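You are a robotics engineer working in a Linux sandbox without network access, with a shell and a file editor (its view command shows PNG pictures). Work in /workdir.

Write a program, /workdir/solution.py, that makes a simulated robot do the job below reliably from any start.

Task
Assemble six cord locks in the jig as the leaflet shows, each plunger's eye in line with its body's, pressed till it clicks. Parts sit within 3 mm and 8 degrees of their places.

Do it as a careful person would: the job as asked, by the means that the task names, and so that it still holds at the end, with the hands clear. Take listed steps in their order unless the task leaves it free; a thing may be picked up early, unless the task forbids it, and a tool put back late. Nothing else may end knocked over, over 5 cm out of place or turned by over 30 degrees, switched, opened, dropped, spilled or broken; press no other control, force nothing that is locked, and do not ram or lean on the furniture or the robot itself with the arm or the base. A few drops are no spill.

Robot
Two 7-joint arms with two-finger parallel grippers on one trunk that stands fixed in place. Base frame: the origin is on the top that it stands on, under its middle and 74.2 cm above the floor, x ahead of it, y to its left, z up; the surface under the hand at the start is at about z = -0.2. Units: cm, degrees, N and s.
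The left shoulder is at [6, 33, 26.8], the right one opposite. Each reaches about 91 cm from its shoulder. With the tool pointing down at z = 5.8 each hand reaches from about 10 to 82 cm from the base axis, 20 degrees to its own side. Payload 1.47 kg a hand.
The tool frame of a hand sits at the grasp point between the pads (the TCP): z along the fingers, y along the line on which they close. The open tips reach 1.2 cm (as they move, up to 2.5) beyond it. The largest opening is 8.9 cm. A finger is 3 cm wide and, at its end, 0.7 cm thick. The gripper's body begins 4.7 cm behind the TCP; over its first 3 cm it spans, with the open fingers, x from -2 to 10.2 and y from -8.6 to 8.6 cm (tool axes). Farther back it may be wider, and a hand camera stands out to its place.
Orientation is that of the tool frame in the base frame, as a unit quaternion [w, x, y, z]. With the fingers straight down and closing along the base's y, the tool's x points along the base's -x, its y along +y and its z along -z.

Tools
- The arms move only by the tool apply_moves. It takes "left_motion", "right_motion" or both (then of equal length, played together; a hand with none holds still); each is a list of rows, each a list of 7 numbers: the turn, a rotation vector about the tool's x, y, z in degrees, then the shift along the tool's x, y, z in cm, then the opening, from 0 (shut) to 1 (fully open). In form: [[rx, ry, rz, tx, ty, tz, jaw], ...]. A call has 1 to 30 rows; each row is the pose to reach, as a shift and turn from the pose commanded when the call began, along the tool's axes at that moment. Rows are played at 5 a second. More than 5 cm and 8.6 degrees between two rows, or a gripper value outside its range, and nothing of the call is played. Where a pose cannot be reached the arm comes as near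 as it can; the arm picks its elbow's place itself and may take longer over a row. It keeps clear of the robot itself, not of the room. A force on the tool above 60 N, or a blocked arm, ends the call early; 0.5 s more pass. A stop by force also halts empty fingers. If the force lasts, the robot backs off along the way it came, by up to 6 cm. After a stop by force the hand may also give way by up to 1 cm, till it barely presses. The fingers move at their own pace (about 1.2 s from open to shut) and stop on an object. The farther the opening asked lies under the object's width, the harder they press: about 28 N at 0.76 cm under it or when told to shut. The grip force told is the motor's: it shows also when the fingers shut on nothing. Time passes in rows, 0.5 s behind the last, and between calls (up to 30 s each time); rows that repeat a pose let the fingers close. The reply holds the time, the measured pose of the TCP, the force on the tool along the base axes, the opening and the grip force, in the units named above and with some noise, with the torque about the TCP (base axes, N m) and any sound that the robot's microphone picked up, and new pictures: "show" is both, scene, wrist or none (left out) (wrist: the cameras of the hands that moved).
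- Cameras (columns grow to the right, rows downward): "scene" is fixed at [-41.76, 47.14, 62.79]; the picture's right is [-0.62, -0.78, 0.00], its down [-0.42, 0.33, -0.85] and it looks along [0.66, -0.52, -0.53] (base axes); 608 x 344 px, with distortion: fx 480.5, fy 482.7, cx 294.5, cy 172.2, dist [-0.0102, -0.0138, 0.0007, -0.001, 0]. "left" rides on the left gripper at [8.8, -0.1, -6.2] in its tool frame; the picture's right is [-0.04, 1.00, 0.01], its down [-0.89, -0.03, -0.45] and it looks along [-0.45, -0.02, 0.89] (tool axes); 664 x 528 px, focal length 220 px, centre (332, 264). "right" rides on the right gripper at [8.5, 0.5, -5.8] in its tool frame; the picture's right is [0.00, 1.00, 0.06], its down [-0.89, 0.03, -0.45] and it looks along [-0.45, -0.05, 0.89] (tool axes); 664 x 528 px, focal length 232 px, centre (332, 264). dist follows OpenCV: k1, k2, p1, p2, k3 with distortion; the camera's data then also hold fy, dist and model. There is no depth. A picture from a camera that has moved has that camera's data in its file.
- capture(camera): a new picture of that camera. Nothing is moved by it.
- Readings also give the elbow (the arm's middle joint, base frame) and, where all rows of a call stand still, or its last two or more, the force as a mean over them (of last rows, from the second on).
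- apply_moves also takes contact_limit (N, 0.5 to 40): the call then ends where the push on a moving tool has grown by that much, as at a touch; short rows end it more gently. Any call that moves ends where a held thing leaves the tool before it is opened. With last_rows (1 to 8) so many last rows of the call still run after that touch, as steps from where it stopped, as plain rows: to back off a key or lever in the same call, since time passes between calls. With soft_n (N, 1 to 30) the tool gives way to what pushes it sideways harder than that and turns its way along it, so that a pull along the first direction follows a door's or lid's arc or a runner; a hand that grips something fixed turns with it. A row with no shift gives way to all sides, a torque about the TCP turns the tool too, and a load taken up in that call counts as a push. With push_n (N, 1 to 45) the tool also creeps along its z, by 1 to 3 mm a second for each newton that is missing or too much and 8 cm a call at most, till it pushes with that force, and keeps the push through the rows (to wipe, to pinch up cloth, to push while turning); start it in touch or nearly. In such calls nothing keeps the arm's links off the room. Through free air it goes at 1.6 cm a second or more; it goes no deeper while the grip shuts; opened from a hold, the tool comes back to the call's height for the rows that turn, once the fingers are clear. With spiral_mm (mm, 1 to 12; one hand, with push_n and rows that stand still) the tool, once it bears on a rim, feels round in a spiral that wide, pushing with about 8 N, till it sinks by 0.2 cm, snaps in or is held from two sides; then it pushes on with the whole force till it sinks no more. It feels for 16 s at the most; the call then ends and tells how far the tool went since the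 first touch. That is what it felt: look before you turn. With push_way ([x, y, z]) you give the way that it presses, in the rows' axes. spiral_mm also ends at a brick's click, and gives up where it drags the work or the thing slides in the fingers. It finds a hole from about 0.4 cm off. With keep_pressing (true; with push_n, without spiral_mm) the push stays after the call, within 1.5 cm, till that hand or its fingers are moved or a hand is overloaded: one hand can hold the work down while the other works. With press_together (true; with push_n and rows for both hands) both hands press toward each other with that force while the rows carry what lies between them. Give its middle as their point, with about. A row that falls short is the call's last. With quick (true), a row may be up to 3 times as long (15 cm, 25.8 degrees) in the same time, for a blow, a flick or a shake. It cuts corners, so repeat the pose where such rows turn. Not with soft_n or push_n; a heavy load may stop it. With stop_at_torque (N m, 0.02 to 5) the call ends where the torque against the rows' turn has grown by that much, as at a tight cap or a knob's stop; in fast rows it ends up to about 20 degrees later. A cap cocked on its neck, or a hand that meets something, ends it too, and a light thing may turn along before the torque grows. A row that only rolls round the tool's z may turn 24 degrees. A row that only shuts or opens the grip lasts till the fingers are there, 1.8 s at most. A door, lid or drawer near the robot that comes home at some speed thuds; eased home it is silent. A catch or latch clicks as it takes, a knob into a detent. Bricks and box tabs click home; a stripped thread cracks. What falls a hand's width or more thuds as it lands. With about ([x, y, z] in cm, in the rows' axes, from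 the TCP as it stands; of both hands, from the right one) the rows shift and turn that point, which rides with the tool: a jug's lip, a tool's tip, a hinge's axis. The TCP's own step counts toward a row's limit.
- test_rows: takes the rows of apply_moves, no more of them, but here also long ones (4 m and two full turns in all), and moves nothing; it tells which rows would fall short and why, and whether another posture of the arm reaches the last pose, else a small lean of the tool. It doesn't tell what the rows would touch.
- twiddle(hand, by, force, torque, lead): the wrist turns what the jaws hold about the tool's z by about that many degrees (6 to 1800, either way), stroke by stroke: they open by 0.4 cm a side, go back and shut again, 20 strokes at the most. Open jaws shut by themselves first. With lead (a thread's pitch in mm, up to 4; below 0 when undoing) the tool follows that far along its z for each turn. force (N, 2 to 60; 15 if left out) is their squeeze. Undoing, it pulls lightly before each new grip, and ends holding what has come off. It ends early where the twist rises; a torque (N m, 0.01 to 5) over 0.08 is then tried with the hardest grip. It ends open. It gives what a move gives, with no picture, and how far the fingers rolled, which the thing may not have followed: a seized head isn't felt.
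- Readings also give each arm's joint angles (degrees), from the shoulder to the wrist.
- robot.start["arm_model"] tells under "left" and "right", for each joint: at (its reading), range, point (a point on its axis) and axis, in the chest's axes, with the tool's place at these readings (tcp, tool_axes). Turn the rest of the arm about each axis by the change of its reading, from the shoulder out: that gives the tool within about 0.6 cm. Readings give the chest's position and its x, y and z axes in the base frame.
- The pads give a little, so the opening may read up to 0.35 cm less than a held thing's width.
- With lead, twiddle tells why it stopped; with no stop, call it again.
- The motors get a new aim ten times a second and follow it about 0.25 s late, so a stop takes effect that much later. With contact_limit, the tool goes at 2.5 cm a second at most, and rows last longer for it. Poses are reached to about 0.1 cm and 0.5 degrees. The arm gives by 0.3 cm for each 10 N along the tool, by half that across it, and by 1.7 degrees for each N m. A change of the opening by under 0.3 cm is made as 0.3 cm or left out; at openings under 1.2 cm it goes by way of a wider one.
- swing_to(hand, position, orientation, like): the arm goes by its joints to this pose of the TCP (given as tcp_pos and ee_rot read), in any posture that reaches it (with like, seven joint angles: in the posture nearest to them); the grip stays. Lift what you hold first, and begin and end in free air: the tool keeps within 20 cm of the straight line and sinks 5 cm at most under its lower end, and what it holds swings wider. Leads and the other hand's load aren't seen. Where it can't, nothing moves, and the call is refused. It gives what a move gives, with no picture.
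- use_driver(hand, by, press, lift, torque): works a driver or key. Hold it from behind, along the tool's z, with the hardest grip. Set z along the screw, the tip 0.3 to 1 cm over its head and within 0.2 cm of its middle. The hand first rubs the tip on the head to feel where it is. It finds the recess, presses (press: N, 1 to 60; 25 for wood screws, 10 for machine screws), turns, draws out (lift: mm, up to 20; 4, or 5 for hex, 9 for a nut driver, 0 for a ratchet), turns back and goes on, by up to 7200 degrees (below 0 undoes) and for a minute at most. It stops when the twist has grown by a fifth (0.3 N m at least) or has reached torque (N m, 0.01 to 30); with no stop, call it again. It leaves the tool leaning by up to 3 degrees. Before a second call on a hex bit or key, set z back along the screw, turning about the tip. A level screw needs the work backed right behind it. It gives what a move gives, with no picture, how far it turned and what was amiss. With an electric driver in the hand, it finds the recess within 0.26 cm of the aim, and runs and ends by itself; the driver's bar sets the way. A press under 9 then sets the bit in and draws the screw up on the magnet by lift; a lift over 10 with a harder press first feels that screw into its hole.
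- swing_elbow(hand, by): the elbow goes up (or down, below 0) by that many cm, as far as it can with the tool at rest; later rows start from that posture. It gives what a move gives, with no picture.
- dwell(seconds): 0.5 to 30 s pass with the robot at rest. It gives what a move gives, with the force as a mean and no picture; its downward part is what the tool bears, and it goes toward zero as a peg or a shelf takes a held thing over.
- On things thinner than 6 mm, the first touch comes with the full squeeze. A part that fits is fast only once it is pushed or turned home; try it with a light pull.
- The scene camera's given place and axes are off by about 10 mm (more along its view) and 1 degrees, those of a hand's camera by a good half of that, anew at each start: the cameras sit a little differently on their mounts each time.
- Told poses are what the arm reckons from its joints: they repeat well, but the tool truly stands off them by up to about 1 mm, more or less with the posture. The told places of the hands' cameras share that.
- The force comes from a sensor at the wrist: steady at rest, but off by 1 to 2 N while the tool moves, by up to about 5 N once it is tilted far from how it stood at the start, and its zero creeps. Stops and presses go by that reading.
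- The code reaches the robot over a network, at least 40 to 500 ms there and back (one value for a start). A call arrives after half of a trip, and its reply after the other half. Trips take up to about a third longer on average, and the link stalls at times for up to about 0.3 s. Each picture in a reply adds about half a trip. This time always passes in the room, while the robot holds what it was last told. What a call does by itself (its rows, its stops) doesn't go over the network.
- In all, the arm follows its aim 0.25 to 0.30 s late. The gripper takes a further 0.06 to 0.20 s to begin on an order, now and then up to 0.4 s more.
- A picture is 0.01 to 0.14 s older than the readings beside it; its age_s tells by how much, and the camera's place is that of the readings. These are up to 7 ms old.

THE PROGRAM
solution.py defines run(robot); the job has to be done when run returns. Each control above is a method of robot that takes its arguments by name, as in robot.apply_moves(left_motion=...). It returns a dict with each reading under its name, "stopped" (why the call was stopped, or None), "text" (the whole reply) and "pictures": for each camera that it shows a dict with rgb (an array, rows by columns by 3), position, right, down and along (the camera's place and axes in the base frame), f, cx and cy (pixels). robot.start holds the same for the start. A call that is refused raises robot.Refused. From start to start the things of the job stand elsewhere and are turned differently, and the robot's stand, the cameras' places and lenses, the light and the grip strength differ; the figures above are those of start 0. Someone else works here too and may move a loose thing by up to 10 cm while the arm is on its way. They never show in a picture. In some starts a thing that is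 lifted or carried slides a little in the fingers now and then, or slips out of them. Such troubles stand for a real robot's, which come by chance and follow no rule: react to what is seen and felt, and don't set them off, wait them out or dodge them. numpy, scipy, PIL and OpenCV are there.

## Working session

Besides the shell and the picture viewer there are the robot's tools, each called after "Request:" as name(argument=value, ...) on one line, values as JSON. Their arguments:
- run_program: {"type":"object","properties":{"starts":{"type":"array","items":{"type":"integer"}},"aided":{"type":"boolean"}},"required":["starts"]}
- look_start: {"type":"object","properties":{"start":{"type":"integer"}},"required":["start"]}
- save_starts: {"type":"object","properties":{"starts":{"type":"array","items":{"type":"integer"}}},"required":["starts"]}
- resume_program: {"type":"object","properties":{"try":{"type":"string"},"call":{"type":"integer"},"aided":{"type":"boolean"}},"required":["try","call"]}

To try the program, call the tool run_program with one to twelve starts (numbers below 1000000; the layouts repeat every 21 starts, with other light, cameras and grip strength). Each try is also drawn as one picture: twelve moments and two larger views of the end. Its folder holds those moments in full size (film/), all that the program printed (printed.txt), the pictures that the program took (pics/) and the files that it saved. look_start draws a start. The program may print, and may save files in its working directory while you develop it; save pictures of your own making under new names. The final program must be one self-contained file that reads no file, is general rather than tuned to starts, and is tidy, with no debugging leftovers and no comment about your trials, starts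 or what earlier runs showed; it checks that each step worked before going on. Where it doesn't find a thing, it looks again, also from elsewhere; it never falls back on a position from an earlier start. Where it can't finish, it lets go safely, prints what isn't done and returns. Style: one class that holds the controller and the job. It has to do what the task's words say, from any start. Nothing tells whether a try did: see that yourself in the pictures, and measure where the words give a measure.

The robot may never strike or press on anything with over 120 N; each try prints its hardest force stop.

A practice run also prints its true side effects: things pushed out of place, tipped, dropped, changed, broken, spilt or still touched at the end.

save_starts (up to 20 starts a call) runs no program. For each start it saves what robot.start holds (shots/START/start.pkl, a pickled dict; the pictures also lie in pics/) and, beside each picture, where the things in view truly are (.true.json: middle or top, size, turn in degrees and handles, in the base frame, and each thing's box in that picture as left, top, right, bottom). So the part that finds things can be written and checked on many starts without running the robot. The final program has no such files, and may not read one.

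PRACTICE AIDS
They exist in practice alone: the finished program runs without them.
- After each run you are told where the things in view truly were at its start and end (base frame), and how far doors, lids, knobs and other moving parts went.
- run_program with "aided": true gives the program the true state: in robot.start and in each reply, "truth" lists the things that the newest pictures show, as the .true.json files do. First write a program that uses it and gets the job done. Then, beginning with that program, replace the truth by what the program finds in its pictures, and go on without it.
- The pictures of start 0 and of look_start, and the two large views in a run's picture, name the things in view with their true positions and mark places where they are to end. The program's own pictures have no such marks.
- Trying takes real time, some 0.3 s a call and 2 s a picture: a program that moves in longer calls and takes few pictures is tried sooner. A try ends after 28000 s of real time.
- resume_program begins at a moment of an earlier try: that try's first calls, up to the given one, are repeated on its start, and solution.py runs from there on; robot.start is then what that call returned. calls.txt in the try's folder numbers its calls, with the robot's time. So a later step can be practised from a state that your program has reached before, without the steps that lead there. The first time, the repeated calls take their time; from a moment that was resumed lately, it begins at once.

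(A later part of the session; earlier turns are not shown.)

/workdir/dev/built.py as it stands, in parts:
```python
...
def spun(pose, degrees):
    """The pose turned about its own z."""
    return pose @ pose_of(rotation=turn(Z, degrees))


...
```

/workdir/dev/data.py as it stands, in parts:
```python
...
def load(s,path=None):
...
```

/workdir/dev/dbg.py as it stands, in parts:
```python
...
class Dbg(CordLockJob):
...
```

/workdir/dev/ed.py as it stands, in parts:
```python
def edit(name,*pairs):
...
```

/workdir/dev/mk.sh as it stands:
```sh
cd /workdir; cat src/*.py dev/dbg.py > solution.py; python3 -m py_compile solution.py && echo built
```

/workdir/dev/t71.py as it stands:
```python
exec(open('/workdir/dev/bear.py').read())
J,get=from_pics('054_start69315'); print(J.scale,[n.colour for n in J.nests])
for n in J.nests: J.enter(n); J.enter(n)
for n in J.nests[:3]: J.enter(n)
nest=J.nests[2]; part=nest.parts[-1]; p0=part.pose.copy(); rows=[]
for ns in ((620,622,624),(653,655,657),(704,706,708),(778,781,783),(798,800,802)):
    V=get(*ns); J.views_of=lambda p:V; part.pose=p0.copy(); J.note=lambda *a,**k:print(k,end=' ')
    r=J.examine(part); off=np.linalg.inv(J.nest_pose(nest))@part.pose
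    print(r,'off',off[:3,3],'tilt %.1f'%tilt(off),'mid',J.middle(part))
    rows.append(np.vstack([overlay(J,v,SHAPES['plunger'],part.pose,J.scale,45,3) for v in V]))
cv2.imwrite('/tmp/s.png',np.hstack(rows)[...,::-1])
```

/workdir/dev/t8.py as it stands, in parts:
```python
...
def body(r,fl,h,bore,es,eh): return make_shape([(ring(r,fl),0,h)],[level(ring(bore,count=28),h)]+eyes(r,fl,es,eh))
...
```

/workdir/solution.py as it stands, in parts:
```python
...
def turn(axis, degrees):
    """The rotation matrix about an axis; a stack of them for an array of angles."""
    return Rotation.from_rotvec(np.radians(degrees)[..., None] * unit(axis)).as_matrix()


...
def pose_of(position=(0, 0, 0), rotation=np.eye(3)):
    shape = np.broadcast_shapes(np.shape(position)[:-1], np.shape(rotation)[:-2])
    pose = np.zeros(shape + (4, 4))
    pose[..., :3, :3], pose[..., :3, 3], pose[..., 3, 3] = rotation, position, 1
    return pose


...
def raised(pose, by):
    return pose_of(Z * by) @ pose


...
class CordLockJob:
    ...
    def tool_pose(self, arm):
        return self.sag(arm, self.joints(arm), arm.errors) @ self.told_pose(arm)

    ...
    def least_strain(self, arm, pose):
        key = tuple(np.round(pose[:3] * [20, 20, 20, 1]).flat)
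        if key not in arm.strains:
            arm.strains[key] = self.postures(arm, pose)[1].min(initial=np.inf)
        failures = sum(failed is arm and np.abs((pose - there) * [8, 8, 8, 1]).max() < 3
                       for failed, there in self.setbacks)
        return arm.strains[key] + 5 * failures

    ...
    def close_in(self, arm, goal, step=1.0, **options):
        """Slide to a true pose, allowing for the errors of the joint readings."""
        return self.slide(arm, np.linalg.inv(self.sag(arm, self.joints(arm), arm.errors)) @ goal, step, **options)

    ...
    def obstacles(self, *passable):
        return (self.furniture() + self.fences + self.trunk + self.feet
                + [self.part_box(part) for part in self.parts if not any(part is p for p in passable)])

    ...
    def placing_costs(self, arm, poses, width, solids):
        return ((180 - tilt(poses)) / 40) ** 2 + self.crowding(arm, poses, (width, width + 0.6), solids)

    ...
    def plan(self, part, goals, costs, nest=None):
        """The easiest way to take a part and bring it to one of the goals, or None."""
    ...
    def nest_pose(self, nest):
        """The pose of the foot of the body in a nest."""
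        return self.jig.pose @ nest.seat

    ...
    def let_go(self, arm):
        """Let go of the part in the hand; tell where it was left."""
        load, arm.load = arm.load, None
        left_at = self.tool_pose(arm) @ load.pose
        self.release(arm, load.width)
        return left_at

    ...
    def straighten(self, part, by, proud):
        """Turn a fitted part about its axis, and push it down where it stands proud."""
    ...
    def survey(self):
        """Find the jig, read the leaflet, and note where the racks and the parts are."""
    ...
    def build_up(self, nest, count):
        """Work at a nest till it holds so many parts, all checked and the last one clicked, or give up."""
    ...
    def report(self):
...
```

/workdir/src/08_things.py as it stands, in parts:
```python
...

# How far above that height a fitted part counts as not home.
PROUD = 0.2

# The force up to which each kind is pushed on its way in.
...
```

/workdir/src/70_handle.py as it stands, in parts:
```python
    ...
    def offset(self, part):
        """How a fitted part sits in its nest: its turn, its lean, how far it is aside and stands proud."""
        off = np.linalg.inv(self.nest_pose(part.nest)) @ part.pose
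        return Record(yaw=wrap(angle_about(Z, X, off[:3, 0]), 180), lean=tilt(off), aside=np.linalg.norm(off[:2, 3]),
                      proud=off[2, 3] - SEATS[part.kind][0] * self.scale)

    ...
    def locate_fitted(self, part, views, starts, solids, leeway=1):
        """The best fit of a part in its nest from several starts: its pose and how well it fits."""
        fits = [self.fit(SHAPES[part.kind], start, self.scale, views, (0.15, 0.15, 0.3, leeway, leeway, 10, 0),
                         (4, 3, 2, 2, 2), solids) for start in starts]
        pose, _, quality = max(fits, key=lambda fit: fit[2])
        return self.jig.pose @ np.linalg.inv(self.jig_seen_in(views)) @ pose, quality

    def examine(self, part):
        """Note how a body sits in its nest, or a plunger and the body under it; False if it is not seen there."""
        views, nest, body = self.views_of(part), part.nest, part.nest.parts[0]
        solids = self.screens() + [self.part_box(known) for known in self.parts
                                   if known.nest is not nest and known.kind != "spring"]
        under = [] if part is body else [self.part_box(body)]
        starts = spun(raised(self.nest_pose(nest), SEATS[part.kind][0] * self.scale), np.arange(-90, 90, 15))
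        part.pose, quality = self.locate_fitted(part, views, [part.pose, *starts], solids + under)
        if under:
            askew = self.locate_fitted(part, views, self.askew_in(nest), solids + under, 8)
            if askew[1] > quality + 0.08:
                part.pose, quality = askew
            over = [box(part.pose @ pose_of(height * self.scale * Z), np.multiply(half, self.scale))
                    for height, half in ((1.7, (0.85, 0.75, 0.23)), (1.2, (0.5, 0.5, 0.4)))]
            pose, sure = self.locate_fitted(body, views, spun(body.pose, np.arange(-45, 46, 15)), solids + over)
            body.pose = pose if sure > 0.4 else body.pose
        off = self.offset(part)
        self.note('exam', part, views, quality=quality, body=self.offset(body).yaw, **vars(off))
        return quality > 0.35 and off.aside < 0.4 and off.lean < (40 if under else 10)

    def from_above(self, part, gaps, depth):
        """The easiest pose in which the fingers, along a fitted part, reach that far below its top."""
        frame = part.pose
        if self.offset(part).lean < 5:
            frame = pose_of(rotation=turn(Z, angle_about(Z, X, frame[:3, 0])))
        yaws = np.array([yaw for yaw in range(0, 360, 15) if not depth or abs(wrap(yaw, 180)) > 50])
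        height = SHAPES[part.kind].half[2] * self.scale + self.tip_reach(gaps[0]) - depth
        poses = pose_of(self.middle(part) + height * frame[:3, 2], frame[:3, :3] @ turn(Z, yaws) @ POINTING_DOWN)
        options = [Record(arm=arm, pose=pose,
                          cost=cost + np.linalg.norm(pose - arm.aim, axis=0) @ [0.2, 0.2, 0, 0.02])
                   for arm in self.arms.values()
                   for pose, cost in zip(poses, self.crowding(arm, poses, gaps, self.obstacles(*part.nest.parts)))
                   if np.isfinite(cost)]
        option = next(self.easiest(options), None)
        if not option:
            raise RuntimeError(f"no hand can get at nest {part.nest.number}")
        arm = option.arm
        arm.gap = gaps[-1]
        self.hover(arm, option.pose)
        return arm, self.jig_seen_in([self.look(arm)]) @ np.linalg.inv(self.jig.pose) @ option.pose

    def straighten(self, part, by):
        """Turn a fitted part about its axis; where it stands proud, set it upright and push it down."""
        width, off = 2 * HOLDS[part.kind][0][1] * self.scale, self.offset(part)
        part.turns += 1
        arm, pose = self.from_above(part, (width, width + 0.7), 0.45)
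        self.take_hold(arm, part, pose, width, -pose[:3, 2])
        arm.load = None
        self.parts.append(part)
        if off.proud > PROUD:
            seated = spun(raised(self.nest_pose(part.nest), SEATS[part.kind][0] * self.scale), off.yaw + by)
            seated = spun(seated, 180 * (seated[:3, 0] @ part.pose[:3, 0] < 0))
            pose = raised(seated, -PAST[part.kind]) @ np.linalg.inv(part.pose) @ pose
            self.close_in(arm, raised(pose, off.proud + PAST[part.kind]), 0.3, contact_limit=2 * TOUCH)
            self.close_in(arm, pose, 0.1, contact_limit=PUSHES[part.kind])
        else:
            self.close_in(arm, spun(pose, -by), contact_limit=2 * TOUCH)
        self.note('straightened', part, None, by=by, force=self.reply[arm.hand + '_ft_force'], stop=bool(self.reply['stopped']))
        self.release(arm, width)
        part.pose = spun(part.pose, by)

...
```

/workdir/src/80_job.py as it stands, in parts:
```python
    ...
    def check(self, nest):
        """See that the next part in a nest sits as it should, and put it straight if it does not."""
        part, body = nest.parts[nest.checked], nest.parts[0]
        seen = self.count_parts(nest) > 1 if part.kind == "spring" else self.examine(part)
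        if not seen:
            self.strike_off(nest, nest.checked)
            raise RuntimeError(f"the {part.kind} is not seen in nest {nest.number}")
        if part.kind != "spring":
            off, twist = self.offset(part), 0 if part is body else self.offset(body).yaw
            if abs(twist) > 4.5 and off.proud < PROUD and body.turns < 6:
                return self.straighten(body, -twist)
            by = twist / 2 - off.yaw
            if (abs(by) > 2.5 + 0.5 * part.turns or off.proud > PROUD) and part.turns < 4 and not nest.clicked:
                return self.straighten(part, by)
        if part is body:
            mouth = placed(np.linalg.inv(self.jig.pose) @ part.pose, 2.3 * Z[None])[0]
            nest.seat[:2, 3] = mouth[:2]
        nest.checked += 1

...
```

```bash
cd /workdir && cat > dev/x6.py <<'E'

_insert = Dbg.insert
def insert(J, part, plan, nest):
    if not hasattr(J, 'todo'):
        J.rng = np.random.default_rng(int(J.scale * 1e3))
        J.todo = dict(zip(J.rng.permutation(5) + 1, ((14, .45), (19, .4), (25, .35), (32, .3), 'twist')))
    if part.kind == 'plunger' and nest.number in J.todo:
        what = J.todo.pop(nest.number); arm = plan.arm
        if what == 'twist':
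            pose = _insert(J, part, plan, nest); body = nest.parts[0]; old = body.pose
            J.straighten(body, J.rng.choice([-18, 11])); body.pose = old
            print('INJECTED twist', nest.number)
            return pose
        lean, depth = what; let_go = J.let_go
        def cock(arm):
            J.let_go = let_go
            mouth = raised(J.nest_pose(nest), 2.57 * J.scale)[:3, 3]
            now = J.tool_pose(arm); up = mouth[2] - depth * J.scale - (now @ arm.load.pose)[2, 3]
            now = raised(now, up); J.close_in(arm, now, 0.2); opts = []
            for way in J.rng.uniform(0, 360, 5):
                pose = pose_of(mouth, turn(turn(Z, way) @ X, lean)) @ pose_of(-mouth) @ now
                opts.append((J.least_strain(arm, pose) + J.placing_costs(arm, pose[None], arm.load.width, J.obstacles(*nest.parts))[0], pose))
            cost, pose = min(opts, key=lambda o: o[0])
            if np.isfinite(cost):
                J.close_in(arm, pose, 0.3, contact_limit=8); print('INJECTED cocked plunger', nest.number, lean)
            return let_go(arm)
        J.let_go = cock
    return _insert(J, part, plan, nest)
Dbg.insert = insert
def assemble(J):
    J.survey()
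    for count in (1, 2, 3):
        for nest in J.nests[:5]:
            J.build_up(nest, count)
    J.report()
Dbg.assemble = assemble
E
sh dev/mk.sh && cat dev/x6.py >> solution.py
```

```text
built
```

Request:
run_program(starts=[69315,66160,71418,30030], aided=true)

```text
start 69315: the program crashed; ended at 1504 s after 716 calls; force stops 0; side effects: none; picture: runs/055_start69315/film.png
truly, at the start (base frame, cm): cord lock body middle [49.8, -69.7, 0.2], turned -123.0 degrees; small spring middle [54.5, -43.5, -0.4], turned -166.0 degrees; cord lock body middle [39.6, -39.7, 0.2], turned -86.0 degrees; small spring middle [42.1, -11.4, -0.4], turned -80.0 degrees; cord lock body middle [45.4, -58.5, 0.2], turned -5.0 degrees; small spring middle [34.8, -11.8, -0.4], turned -73.0 degrees; cord lock body middle [50.6, -17.0, 0.2], turned -135.0 degrees; cord lock body middle [40.8, -50.8, 0.2], turned 173.0 degrees; cord lock body middle [43.2, -43.9, 0.2], turned 109.0 degrees; small spring middle [36.0, -36.1, -0.4], turned 25.0 degrees; loose plunger middle [26.3, -18.6, -0.3], turned -98.0 degrees; loose plunger middle [34.8, -30.7, -0.3], turned 152.0 degrees; loose plunger middle [39.7, -20.3, -0.3], turned 21.0 degrees; loose plunger middle [31.1, -44.7, -0.3], turned -74.0 degrees; loose plunger middle [49.0, -31.7, -0.3], turned 49.0 degrees; loose plunger middle [34.8, -6.5, -0.3], turned 11.0 degrees
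truly, at the end (base frame, cm): 
cpu 253 clicked 5 refused 0 / 31 mishaps 0
Traceback (most recent call last):
  File "solution.py", line 2094, in run
    J.robot = Record(start=robot.start); pickle.dump((J.__dict__, J.kept, swings), open('J.pkl', 'wb'))
                                         ~~~~~~~~~~~^^^^^^^^^^^^^^^^^^^^^^^^^^^^^^^^^^^^^^^^^^^^^^^^^^^
_pickle.PicklingError: Can't pickle <class '<run_path>.Dbg'>: import of module '<run_path>' failed

start 66160: the program crashed; ended at 1681 s after 708 calls; force stops 0; side effects: none; picture: runs/055_start66160/film.png
truly, at the start (base frame, cm): cord lock body middle [24.6, -17.5, 0.9], turned -92.0 degrees; small spring middle [21.7, -13.4, 0.2], turned 121.0 degrees; cord lock body middle [23.0, -25.6, 0.9], turned 70.0 degrees; cord lock body middle [15.6, 15.9, 0.9], turned 71.0 degrees; small spring middle [41.1, -1.2, 0.2], turned 166.0 degrees; cord lock body middle [9.9, -15.0, 0.9], turned 158.0 degrees; small spring middle [29.2, 2.4, 0.2], turned 0.0 degrees; cord lock body middle [20.2, -9.6, 0.9], turned 89.0 degrees; small spring middle [16.0, 0.1, 0.2], turned -136.0 degrees; cord lock body middle [8.0, -11.4, 0.9], turned 98.0 degrees; small spring middle [17.7, -6.0, 0.2], turned -56.0 degrees; loose plunger middle [31.3, -10.8, 0.2], turned -98.0 degrees; loose plunger middle [19.4, 30.5, 0.2], turned -53.0 degrees; loose plunger middle [12.2, 4.0, 0.2], turned 107.0 degrees; loose plunger middle [30.4, 12.9, 0.2], turned -48.0 degrees; loose plunger middle [20.7, 10.3, 0.2], turned -40.0 degrees
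truly, at the end (base frame, cm): cord lock body middle [25.0, 4.2, 1.5], turned 91.0 degrees; cord lock body middle [23.0, -25.6, 0.9], turned 70.0 degrees; small spring middle [25.0, 4.2, 1.1], turned 82.0 degrees; cord lock body middle [24.8, 12.1, 1.5], turned -88.0 degrees; cord lock body middle [24.9, 8.1, 1.5], turned -87.0 degrees; small spring middle [29.2, 2.4, 0.2], turned 0.0 degrees; cord lock body middle [24.5, 20.0, 1.5], turned 92.0 degrees; cord lock body middle [24.7, 16.1, 1.5], turned 92.0 degrees; loose plunger middle [24.5, 20.0, 2.8], turned -88.0 degrees; loose plunger middle [24.7, 16.1, 2.8], turned -88.0 degrees; loose plunger middle [24.9, 8.1, 2.8], turned 92.0 degrees; loose plunger middle [24.8, 12.1, 2.8], turned 93.0 degrees; loose plunger middle [25.0, 4.2, 2.8], turned -87.0 degrees; loose plunger middle [28.4, 6.4, 0.2], turned 99.0 degrees; plunger rack middle [34.8, 18.8, 1.8], turned -87.0 degrees; spring rack middle [34.9, -6.6, 0.2], turned -88.0 degrees
cpu 298 clicked 5 refused 0 / 31 mishaps 1
Traceback (most recent call last):
  File "solution.py", line 2094, in run
    J.robot = Record(start=robot.start); pickle.dump((J.__dict__, J.kept, swings), open('J.pkl', 'wb'))
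                                         ~~~~~~~~~~~^^^^^^^^^^^^^^^^^^^^^^^^^^^^^^^^^^^^^^^^^^^^^^^^^^^
_pickle.PicklingError: Can't pickle <class '<run_path>.Dbg'>: import of module '<run_path>' failed

start 71418: the program crashed; ended at 1538 s after 735 calls; force stops 0; side effects: none; picture: runs/055_start71418/film.png
truly, at the start (base frame, cm): cord lock body middle [18.8, 2.6, 0.8], turned -180.0 degrees; small spring middle [30.2, 1.0, 0.2], turned -55.0 degrees; cord lock body middle [38.5, -25.0, 0.8], turned 85.0 degrees; small spring middle [29.5, -17.0, 0.2], turned 27.0 degrees; cord lock body middle [40.9, -13.3, 0.8], turned -85.0 degrees; small spring middle [16.6, -2.7, 0.2], turned 82.0 degrees; cord lock body middle [35.1, -0.8, 0.8], turned -35.0 degrees; cord lock body middle [19.1, -24.7, 0.8], turned 160.0 degrees; small spring middle [36.1, -30.8, 0.2], turned 162.0 degrees; loose plunger middle [31.1, 6.4, 0.2], turned -154.0 degrees; loose plunger middle [42.7, 3.8, 0.2], turned 32.0 degrees; loose plunger middle [15.1, 9.1, 0.2], turned 59.0 degrees; loose plunger middle [43.3, -9.7, 0.2], turned -32.0 degrees; loose plunger middle [31.8, 13.8, 0.2], turned -84.0 degrees; leaflet middle [57.6, -6.0, 13.0], turned -93.0 degrees; plunger rack middle [35.2, 12.0, 0.2], turned -91.0 degrees
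truly, at the end (base frame, cm): cord lock body middle [25.7, 13.1, 1.4], turned -90.0 degrees; cord lock body middle [25.6, 9.5, 1.4], turned -90.0 degrees; cord lock body middle [25.5, 2.3, 1.4], turned -95.0 degrees; cord lock body middle [25.6, 5.9, 1.4], turned -92.0 degrees; cord lock body middle [25.5, -1.3, 1.4], turned 89.0 degrees; small spring middle [22.4, -9.4, 0.2], turned 144.0 degrees; loose plunger middle [25.5, -1.3, 2.6], turned -91.0 degrees; loose plunger middle [25.6, 9.5, 2.6], turned 92.0 degrees; loose plunger middle [25.5, 2.3, 2.6], turned -91.0 degrees; loose plunger middle [25.6, 5.9, 2.6], turned -102.0 degrees; loose plunger middle [25.7, 13.1, 2.6], turned -90.0 degrees; spring rack middle [34.9, -13.9, 0.2], turned -96.0 degrees; plunger rack middle [35.2, 12.0, 0.2], turned -91.0 degrees; leaflet middle [57.6, -6.0, 13.0], turned -93.0 degrees; press nest middle [26.2, -52.2, -1.4], turned -79.0 degrees
cpu 278 clicked 5 refused 0 / 37 mishaps 0
Traceback (most recent call last):
  File "solution.py", line 2094, in run
    J.robot = Record(start=robot.start); pickle.dump((J.__dict__, J.kept, swings), open('J.pkl', 'wb'))
                                         ~~~~~~~~~~~^^^^^^^^^^^^^^^^^^^^^^^^^^^^^^^^^^^^^^^^^^^^^^^^^^^
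_pickle.PicklingError: Can't pickle <class '<run_path>.Dbg'>: import of module '<run_path>' failed

start 30030: the program crashed; ended at 1704 s after 791 calls; force stops 0; side effects: none; picture: runs/055_start30030/film.png
truly, at the start (base frame, cm): cord lock body middle [34.3, -27.5, 1.1], turned -164.0 degrees; small spring middle [26.9, 27.7, 0.4], turned 83.0 degrees; cord lock body middle [16.0, 11.2, 1.1], turned 127.0 degrees; cord lock body middle [8.3, -6.9, 1.1], turned -130.0 degrees; cord lock body middle [2.6, 9.6, 1.1], turned 50.0 degrees; cord lock body middle [44.3, -16.5, 1.1], turned 9.0 degrees; small spring middle [41.4, 13.8, 0.4], turned -4.0 degrees; cord lock body middle [26.2, -21.4, 1.1], turned 176.0 degrees; loose plunger middle [28.2, -1.9, 0.4], turned 166.0 degrees; loose plunger middle [18.6, 31.4, 0.4], turned 150.0 degrees; loose plunger middle [12.4, 6.0, 0.4], turned 107.0 degrees; loose plunger middle [33.9, 8.8, 0.4], turned 128.0 degrees; loose plunger middle [25.7, 37.5, 0.4], turned 139.0 degrees; loose plunger middle [19.8, -12.4, 0.4], turned 97.0 degrees; spring rack middle [34.2, -5.9, 1.9], turned -92.0 degrees; leaflet middle [56.1, 7.2, 14.1], turned -83.0 degrees
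truly, at the end (base frame, cm): cord lock body middle [16.0, 11.2, 1.1], turned 127.0 degrees; cord lock body middle [24.4, 10.2, 1.6], turned -85.0 degrees; cord lock body middle [24.1, 13.9, 1.6], turned -85.0 degrees; cord lock body middle [23.5, 21.3, 1.6], turned -85.0 degrees; cord lock body middle [23.8, 17.6, 1.6], turned 94.0 degrees; loose plunger middle [24.7, 6.5, 2.9], turned 95.0 degrees; loose plunger middle [23.8, 17.6, 2.9], turned 95.0 degrees; loose plunger middle [24.1, 13.9, 2.9], turned 97.0 degrees; loose plunger middle [24.4, 10.2, 2.9], turned 94.0 degrees; loose plunger middle [23.5, 21.3, 2.9], turned -86.0 degrees; loose plunger middle [19.8, -12.4, 0.4], turned 97.0 degrees; spring rack middle [34.2, -5.9, 1.9], turned -92.0 degrees; plunger rack middle [34.2, 20.9, 0.5], turned -105.0 degrees; leaflet middle [56.1, 7.2, 14.1], turned -83.0 degrees; stock box middle [56.4, 43.3, 3.0], turned -73.0 degrees
cpu 299 clicked 5 refused 7 / 58 mishaps 3
Traceback (most recent call last):
  File "solution.py", line 2094, in run
    J.robot = Record(start=robot.start); pickle.dump((J.__dict__, J.kept, swings), open('J.pkl', 'wb'))
                                         ~~~~~~~~~~~^^^^^^^^^^^^^^^^^^^^^^^^^^^^^^^^^^^^^^^^^^^^^^^^^^^
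_pickle.PicklingError: Can't pickle <class '<run_path>.Dbg'>: import of module '<run_path>' failed
```

```bash
cd /workdir && cp dev/final_v5.py solution.py; cat > dev/pl.sh <<'E'
for f in "$@"; do echo "== $f"; grep -h "INJ\|Mishap\|Not done\|exam [a-z]* plunger\|straightened\|snap\|!!" runs/$f/log.txt | sed -E 's/ [0-9]+s / /; s/ (red|blue|yellow) / /; s/ \[[-0-9. ]+\] / /; s/err \[[^]]*\] //; s/ aside=[^ ]*//; s/ +/ /g; s/quality/q/; s/ at=\[[^]]*\]//; s/ lean=[^ ]*//;s/ dyaw [^ ]*//; s/ plunger//'; done
E
sh dev/pl.sh 055_start71418 055_start69315 055_start66160 055_start30030
```

```text
== 055_start71418
INJECTED cocked 1 19
#356 exam tilt 1/0 jigyaw -2.3 q=0.69 body=1.61 yaw=-2.53 proud=0.03
#362 straightened by=3.34 force=[-0.2 -1.1 -0.3] stop=False
#372 exam tilt 0/0 jigyaw 0.7 q=0.7 body=1.81 yaw=1.37 proud=0.03
#377 press force=[-1.4 0.2 9.4] heard=snap
#387 exam tilt 1/0 jigyaw 0.7 q=0.7 body=1.23 yaw=1.82 proud=-0.09
#415 straightened body by=11.0 force=[ 0.5 -1.1 -0.2] stop=False
INJECTED twist 2
#423 exam tilt 1/0 jigyaw 13.7 q=0.62 body=4.18 yaw=13.15 proud=0.02
#429 straightened by=-11.06 force=[-0.2 -0.5 -0.4] stop=False
#437 exam tilt 0/0 jigyaw 2.7 q=0.66 body=1.76 yaw=2.64 proud=-0.01
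#442 press force=[-0.3 -2.4 8.6] heard=snap
#450 exam tilt 1/0 jigyaw 2.7 q=0.65 body=0.71 yaw=4.67 proud=-0.09
INJECTED cocked 3 14
#476 exam tilt 2/0 jigyaw -4.3 q=0.65 body=1.63 yaw=-5.23 proud=0.01
#482 straightened by=6.05 force=[ 0.2 -0.5 0.3] stop=False
#490 exam tilt 0/0 jigyaw 1.7 q=0.64 body=-2.94 yaw=3.1 proud=0.03
#496 straightened by=-4.58 force=[ 0.3 -0.8 -0.3] stop=False
#504 exam tilt 1/0 jigyaw -3.3 q=0.7 body=1.31 yaw=-3.0 proud=0.02
#510 straightened by=3.65 force=[ 0.4 -0.7 -0.5] stop=False
#518 exam tilt 0/0 jigyaw 1.7 q=0.62 body=-51.44 yaw=0.93 proud=0.07
#524 straightened body by=51.44 force=[ 2. 0.4 -0.1] stop=False
#532 exam tilt 1/0 jigyaw 42.7 q=0.63 body=1.5 yaw=50.57 proud=0.03
#538 straightened by=-49.82 force=[ 0.3 -0.5 -0.5] stop=False
#546 exam tilt 1/0 jigyaw -6.3 q=0.68 body=4.81 yaw=-5.91 proud=0.01
#552 straightened body by=-4.81 force=[ 0.1 -0.7 -0.5] stop=False
#560 exam tilt 2/0 jigyaw -11.3 q=0.75 body=-0.31 yaw=-10.93 proud=0.02
#565 press force=[-0.4 -1.6 7.6] heard=snap
#573 exam tilt 1/0 jigyaw -11.3 q=0.73 body=-2.25 yaw=-10.9 proud=-0.08
INJECTED cocked 4 25
#619 exam tilt 22/21 jigyaw -2.3 q=0.65 body=-2.94 yaw=-1.57 proud=0.59
#627 straightened by=0.1 force=[-0.4 -1.8 -0.4] stop=False
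#635 exam tilt 1/0 jigyaw -0.3 q=0.66 body=-4.27 yaw=-0.27 proud=0.05
#640 press force=[-1. -0.3 6.8] heard=snap
#649 exam tilt 1/0 jigyaw -0.3 q=0.73 body=-3.4 yaw=-0.37 proud=-0.07
INJECTED cocked 5 32
#692 exam tilt 35/40 jigyaw -0.3 q=0.57 body=-1.46 yaw=-0.79 proud=0.67
#699 straightened by=0.06 force=[-0.5 -2.1 -0.5] stop=False
#707 exam tilt 1/0 jigyaw 8.7 q=0.68 body=-1.19 yaw=8.16 proud=0.03
#713 straightened by=-8.76 force=[-0.3 -1.8 -0.2] stop=False
#721 exam tilt 1/0 jigyaw 0.7 q=0.77 body=-0.33 yaw=0.48 proud=0.04
#726 press force=[-0.8 0.2 8.7] heard=snap
#735 exam tilt 0/0 jigyaw -0.3 q=0.74 body=-0.72 yaw=-0.39 proud=-0.07
Not done: the eyes in nest 3 are not seen to be in line.
Not done: nest 6 has no body.
== 055_start69315
INJECTED cocked 1 14
#351 exam q=0.67 body=2.6 yaw=-0.93 proud=0.44
#358 straightened by=2.23 force=[0.7 0.5 0.6] stop=False
#366 exam q=0.68 body=2.19 yaw=1.06 proud=0.05
#374 press force=[-2.2 0.8 30.3] heard=snap
#382 exam q=0.71 body=-0.08 yaw=1.07 proud=-0.07
INJECTED cocked 2 19
#409 exam tilt 15/0 jigyaw 2.6 q=0.64 body=-0.97 yaw=-1.96 proud=0.49
#416 straightened by=1.48 force=[1.3 0.4 0.6] stop=False
#424 exam tilt 1/0 jigyaw 2.6 q=0.71 body=0.33 yaw=3.24 proud=0.02
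#430 straightened by=-3.07 force=[0.9 0.5 0.9] stop=False
#438 exam tilt 0/0 jigyaw 2.6 q=0.76 body=0.82 yaw=0.06 proud=0.04
#448 press force=[-3.4 -1.2 44. ] heard=snap
#456 exam tilt 0/0 jigyaw 2.6 q=0.67 body=0.15 yaw=0.8 proud=-0.1
#498 straightened body by=-18.0 force=[1.2 0.5 1. ] stop=False
INJECTED twist 3
#506 exam tilt 1/0 jigyaw -15.4 q=0.75 body=-5.69 yaw=-13.94 proud=0.06
#512 straightened body by=5.69 force=[1.2 1. 1.1] stop=False
#521 exam tilt 1/0 jigyaw -8.4 q=0.76 body=-0.87 yaw=-8.86 proud=0.04
#528 straightened by=8.43 force=[1.1 1. 1.1] stop=False
#536 exam tilt 1/0 jigyaw -0.4 q=0.76 body=0.44 yaw=-0.7 proud=0.06
#542 press force=[-0.5 1.2 14.6] heard=snap
#550 exam tilt 1/0 jigyaw -0.4 q=0.74 body=4.0 yaw=1.04 proud=-0.05
INJECTED cocked 4 32
#595 exam q=0.72 body=-3.52 yaw=-2.0 proud=0.56
#602 straightened by=0.24 force=[1. 0.2 0.8] stop=False
#610 exam q=0.76 body=-1.34 yaw=-4.0 proud=0.04
#616 straightened by=3.33 force=[1. 0.4 0.9] stop=False
#624 exam q=0.78 body=-1.42 yaw=-1.4 proud=0.04
#631 press force=[-3.6 1.8 23.1] heard=snap
#639 exam q=0.75 body=-1.89 yaw=-1.67 proud=-0.07
INJECTED cocked 5 25
#685 exam q=0.71 body=0.39 yaw=-0.4 proud=0.53
#692 straightened by=0.6 force=[0.8 0.3 1. ] stop=False
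#700 exam q=0.72 body=-0.05 yaw=-0.64 proud=0.02
#708 press force=[-3.5 -0.6 30.5] heard=snap
#716 exam q=0.77 body=-0.34 yaw=0.15 proud=-0.08
Not done: nest 6 has no body.
== 055_start66160
Mishap: the body is not where it was
INJECTED cocked 1 32
#416 exam tilt 1/0 jigyaw -6.7 q=0.62 body=0.1 yaw=-7.48 proud=0.04
#422 straightened by=7.53 force=[ 0.5 -0.3 0.3] stop=False
#430 exam tilt 1/0 jigyaw 0.3 q=0.8 body=0.43 yaw=0.12 proud=0.02
#436 press force=[-2. 2.2 16. ] heard=snap
#444 exam tilt 0/0 jigyaw 0.3 q=0.66 body=-0.0 yaw=0.98 proud=-0.08
INJECTED cocked 2 25
#496 exam tilt 1/0 jigyaw 0.3 q=0.67 body=-0.25 yaw=-0.49 proud=0.02
#502 press force=[ 0.1 2.4 14.2] heard=snap
#510 exam tilt 1/0 jigyaw 0.3 q=0.77 body=0.12 yaw=0.96 proud=-0.11
INJECTED cocked 3 14
#540 exam tilt 1/0 jigyaw 1.3 q=0.71 body=0.41 yaw=1.83 proud=0.04
#546 press force=[-1.3 1.7 17.2] heard=snap
#554 exam tilt 1/0 jigyaw 1.3 q=0.8 body=0.39 yaw=1.17 proud=-0.09
#579 straightened body by=-18.0 force=[-1.1 -0.3 0.4] stop=False
INJECTED twist 4
#588 exam tilt 1/0 jigyaw -23.7 q=0.77 body=-7.22 yaw=-23.9 proud=0.04
#594 straightened body by=7.22 force=[ 0. -0.3 0.7] stop=False
#602 exam tilt 0/0 jigyaw -16.7 q=0.76 body=2.43 yaw=-16.42 proud=0.05
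#608 straightened by=17.63 force=[ 0.1 -0.1 1. ] stop=False
#616 exam tilt 1/0 jigyaw 1.3 q=0.8 body=1.91 yaw=1.07 proud=0.04
#623 press force=[-1.3 2.5 21.5] heard=snap
#631 exam tilt 1/0 jigyaw 0.3 q=0.74 body=1.26 yaw=1.1 proud=-0.07
INJECTED cocked 5 19
#678 exam tilt 1/0 jigyaw -4.7 q=0.69 body=1.85 yaw=-4.67 proud=0.03
#684 straightened by=5.6 force=[0.3 0.2 0.8] stop=False
#693 exam tilt 1/0 jigyaw 1.3 q=0.77 body=0.96 yaw=1.03 proud=0.04
#700 press force=[-0.4 -3.5 23.7] heard=snap
#708 exam tilt 1/0 jigyaw 1.3 q=0.77 body=0.27 yaw=0.95 proud=-0.07
Not done: nest 6 has no body.
== 055_start30030
#117 straightened body by=3.59 force=[0. 0.3 0.2] stop=False
Mishap: the body is not where it was
Mishap: the arm found no free way
Mishap: the arm found no free way
INJECTED cocked 1 25
#472 exam tilt 24/24 jigyaw -4.9 q=0.64 body=0.07 yaw=-4.04 proud=0.61
#480 straightened by=4.08 force=[ 0. 0.1 -0.1] stop=False
#488 exam tilt 1/0 jigyaw -0.9 q=0.67 body=-0.23 yaw=-1.6 proud=0.03
#495 press force=[-0.7 -4.8 24.8] heard=snap
#503 exam tilt 1/0 jigyaw -0.9 q=0.64 body=-0.32 yaw=-1.35 proud=-0.09
INJECTED cocked 2 32
#551 exam tilt 38/41 jigyaw 15.1 q=0.52 body=-0.8 yaw=9.63 proud=0.7
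#558 straightened by=-10.03 force=[ 0. 0.2 -0.1] stop=False
#566 exam tilt 1/0 jigyaw 12.1 q=0.7 body=0.76 yaw=11.64 proud=0.04
#572 straightened by=-11.26 force=[ 0.2 -0.2 0.1] stop=False
#580 exam tilt 1/0 jigyaw 0.1 q=0.78 body=-0.96 yaw=-0.92 proud=0.01
#587 press force=[-1.9 -4.7 24. ] heard=snap
#595 exam tilt 0/0 jigyaw 0.1 q=0.79 body=0.71 yaw=-0.25 proud=-0.08
INJECTED cocked 3 14
#623 exam tilt 1/0 jigyaw 2.1 q=0.79 body=-0.16 yaw=0.84 proud=0.04
#631 press force=[-1.7 -6.7 31.4] heard=snap
#639 exam tilt 1/0 jigyaw 2.1 q=0.78 body=-1.35 yaw=1.0 proud=-0.08
INJECTED cocked 4 19
#684 exam tilt 1/0 jigyaw -0.9 q=0.73 body=-0.3 yaw=-0.23 proud=0.05
#692 press force=[-0.5 -4.2 31. ] heard=snap
#700 exam tilt 2/0 jigyaw -0.9 q=0.81 body=-0.8 yaw=-0.69 proud=-0.08
#728 straightened body by=-18.0 force=[0.3 0. 0.5] stop=False
INJECTED twist 5
#737 exam tilt 0/0 jigyaw -17.9 q=0.81 body=-6.76 yaw=-17.72 proud=0.06
#743 straightened body by=6.76 force=[ 0.2 -0.1 1. ] stop=False
#751 exam tilt 1/0 jigyaw -10.9 q=0.75 body=1.4 yaw=-10.91 proud=0.05
#757 straightened by=11.61 force=[0.5 0. 0.8] stop=False
#767 exam tilt 1/0 jigyaw 0.1 q=0.82 body=1.3 yaw=0.92 proud=0.05
#775 press force=[-2. 3.7 29.4] heard=snap
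#784 exam tilt 0/0 jigyaw 0.1 q=0.77 body=0.89 yaw=-0.44 proud=-0.07
Not done: nest 6 has no body.
```

```bash
cd /workdir && python3 - <<'E'
exec(open('dev/ed.py').read())
edit('70_handle.py',('''            pose, sure = self.locate_fitted(body, views, spun(body.pose, np.arange(-45, 46, 15)), solids + over)
''','''            pose, sure = self.locate_fitted(body, views, [self.nest_pose(nest)], solids + over)
'''))
edit('80_job.py',('''        if part.kind != "spring":
            off, twist = self.offset(part), 0 if part is body else self.offset(body).yaw
            if abs(twist) > 4.5 and off.proud < PROUD and body.turns < 6:
                return self.straighten(body, -twist)
            by = twist / 2 - off.yaw
            if (abs(by) > 2.5 + 0.5 * part.turns or off.proud > PROUD) and part.turns < 4 and not nest.clicked:
                return self.straighten(part, by)
''','''        if part.kind != "spring" and not nest.clicked:
            off = self.offset(part)
            by = (0 if part is body else np.clip(self.offset(body).yaw / 2, -2.5, 2.5)) - off.yaw
            amiss = abs(by) > 2.5 + 0.5 * part.turns or off.proud > PROUD
            unfit_to_press = part is not body and (abs(by) > 4.5 or off.lean > 8)
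            if amiss and part.turns < 4 or unfit_to_press:
                return self.straighten(part, by)
'''))
edit('70_handle.py',('''        if off.proud > PROUD:
''','''        if off.proud > PROUD or off.lean > ASKEW:
'''),("self.offset(part).lean < 5:","self.offset(part).lean <= ASKEW:"),
("where it stands proud, set it upright","where it leans or stands proud, set it upright"))
edit('80_job.py',("off.lean > 8)","off.lean > ASKEW)"))
edit('08_things.py',('''# How far above that height a fitted part counts as not home.
PROUD = 0.2
''','''# How far above that height a fitted part counts as not home, and from what lean on as askew.
PROUD, ASKEW = 0.2, 7
'''))
E
timeout 500 python3 dev/t73.py | tail -8; python3 dev/t71.py | cut -c1-250; grep -n "Mishap\|short\| at " runs/055_start30030/log.txt | grep -v lower | cut -c1-220; grep -B4 -A3 "not where" runs/055_start66160/log.txt runs/055_start30030/log.txt | cut -c29-220
```

```text
039_start40 15 ok True gain 0.00 qb 0.56 lean 1.1 proud 0.05 dp 8.4 db 1.0 bl 1.2 bp 0.05
044_start43 12 ok True gain 0.01 qb 0.46 lean 2.3 proud 0.04 dp 1.6 db 2.7 bl 1.4 bp 0.08
044_start48 10 ok True gain 0.01 qb 0.53 lean 0.9 proud 0.05 dp 2.4 db 1.2 bl 1.1 bp 0.07
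044_start45 14 ok True gain 0.00 qb 0.58 lean 1.4 proud 0.06 dp 1.8 db 0.8 bl 0.9 bp 0.05
044_start50 12 ok True gain 0.01 qb 0.47 lean 1.3 proud 0.02 dp 1.2 db 1.6 bl 1.4 bp 0.07
044_start55 12 ok True gain 0.00 qb 0.57 lean 1.3 proud 0.09 dp 1.6 db 1.1 bl 0.9 bp 0.11
044_start62 12 ok True gain 0.01 qb 0.55 lean 1.3 proud 0.04 dp 1.5 db 0.8 bl 0.8 bp 0.05
190 plunger sd 1.107185424552568 body sd 0.7968960474921172 [0.441 1.385 2.16 ]
0.9290504374175643 ['blue', 'red', 'yellow', 'yellow', 'blue', 'red']
{'quality': 0.6305876279614031, 'body': 2.056317330558187, 'yaw': 3.599008996442862, 'lean': 14.633049449118882, 'aside': 0.08959928879445665, 'proud': 0.521274840818474} True off [ 0.03  -0.084  2.036] tilt 14.6 mid [ 40.483 -30.554   2.443]
{'quality': 0.6384599046027625, 'body': 2.5706582793748822, 'yaw': 3.8780007872523186, 'lean': 12.563710075535958, 'aside': 0.10918367792427985, 'proud': 0.5152414963027572} True off [ 0.039 -0.102  2.03 ] tilt 12.6 mid [ 40.448 -30.592   2.445]
{'quality': 0.6247456055607024, 'body': -2.5800468762522684, 'yaw': -2.2686267317598663, 'lean': 11.737082424844754, 'aside': 0.09816952166629256, 'proud': 0.5158913676430958} True off [ 0.022 -0.096  2.03 ] tilt 11.7 mid [ 40.463 -30.614   2.448]
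{'quality': 0.6590181812289002, 'body': -5.08491653328295, 'yaw': -4.165352963270067, 'lean': 10.208451625098187, 'aside': 0.016921253340477636, 'proud': 0.4616491137877312} True off [-0.006 -0.016  1.976] tilt 10.2 mid [ 40.507 -30.582   2.399]
{'quality': 0.6429632575846083, 'body': -4.648911330811231, 'yaw': -3.403526373167608, 'lean': 11.655770152599995, 'aside': 0.10232814261890615, 'proud': 0.4945714131549952} True off [ 0.056 -0.086  2.009] tilt 11.7 mid [ 40.484 -30.629   2.427]
12:Mishap: the body is not where it was
13:#137 at go_on_with>fit_part>pick_up
20:#187 short right [-4. 16. 26.] [-0.1  0.   2.9] [ 0.  0. -0.] [ 72.   6.  31. 110.  -4.  64.  89.] gaps [-3.6 10.8  6.5]
29:Mishap: the arm found no free way
30:#218 at go_on_with>fit_part>pick_up>hover
33:Mishap: the arm found no free way
34:#237 at go_on_with>fit_part>pick_up>hover
#90 248s inspect blue body [20.2 -9.6  0.8] err [-0.02 -0.04 -0.08] tilt 0/0 dyaw -0.0 jigyaw -2.7 quality=0.67 spot=1.0
#90 248s plan blue body [20.2 -9.6  0.8] left cost 1.0 lean 0/0 camz 0.0 open 0.9 load [0.   0.   4.24] goal [24.56 20.1   0.1 ] 
#95 265s hover blue body [20.2 -9.6  0.8] err [ 6.28 -1.54 -0.08] tilt 0/0 dyaw 6.0 jigyaw -8.7 quality=0.1 moved=0.05
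Mishap: the body is not where it was
#95 at go_on_with>fit_part>pick_up
#148 400s inspect blue body [13.9 -8.1  0.8] err [ 0.01  0.01 -0.08] tilt 0/0 dyaw 0.2 jigyaw -8.7 quality=0.7 spot=1.0
#148 400s plan blue body [13.9 -8.1  0.8] left cost 1.1 lean 0/0 camz 0.0 open 0.9 load [ 0.   -0.    4.24] goal [24.56 20.1   0.1 ] 

#125 304s exam blue body [23.5 21.3  1.6] err [-0.03  0.04  0.01] tilt 1/0 dyaw -0.1 jigyaw 1.1 quality=0.66 body=1.02 yaw=1.02 lean=1.21 aside=0.06 proud=-0.01
#133 331s inspect red body [ 26.2 -21.4   1. ] err [ 0.05 -0.05 -0.07] tilt 0/0 dyaw 0.8 jigyaw 81.1 quality=0.6 spot=1.0
#133 331s plan red body [ 26.2 -21.4   1. ] left cost 0.8 lean 0/0 camz 0.0 open 0.9 load [ 0.   -0.    4.11] goal [23.76 17.6   0.36] 
#137 343s hover red body [ 26.2 -21.4   1. ] err [ 5.45  0.05 -0.07] tilt 0/0 dyaw 0.8 jigyaw 81.1 quality=0.06 moved=0.09
Mishap: the body is not where it was
#137 at go_on_with>fit_part>pick_up
#155 377s inspect red body [ 20.7 -21.5   1. ] err [-0.06 -0.03 -0.07] tilt 0/0 dyaw -0.5 jigyaw 81.1 quality=0.6 spot=1.0
#155 377s plan red body [ 20.7 -21.5   1. ] left cost 0.8 lean 0/0 camz 0.0 open 0.9 load [ 0.   -0.    4.11] goal [23.76 17.6   0.36] 
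```

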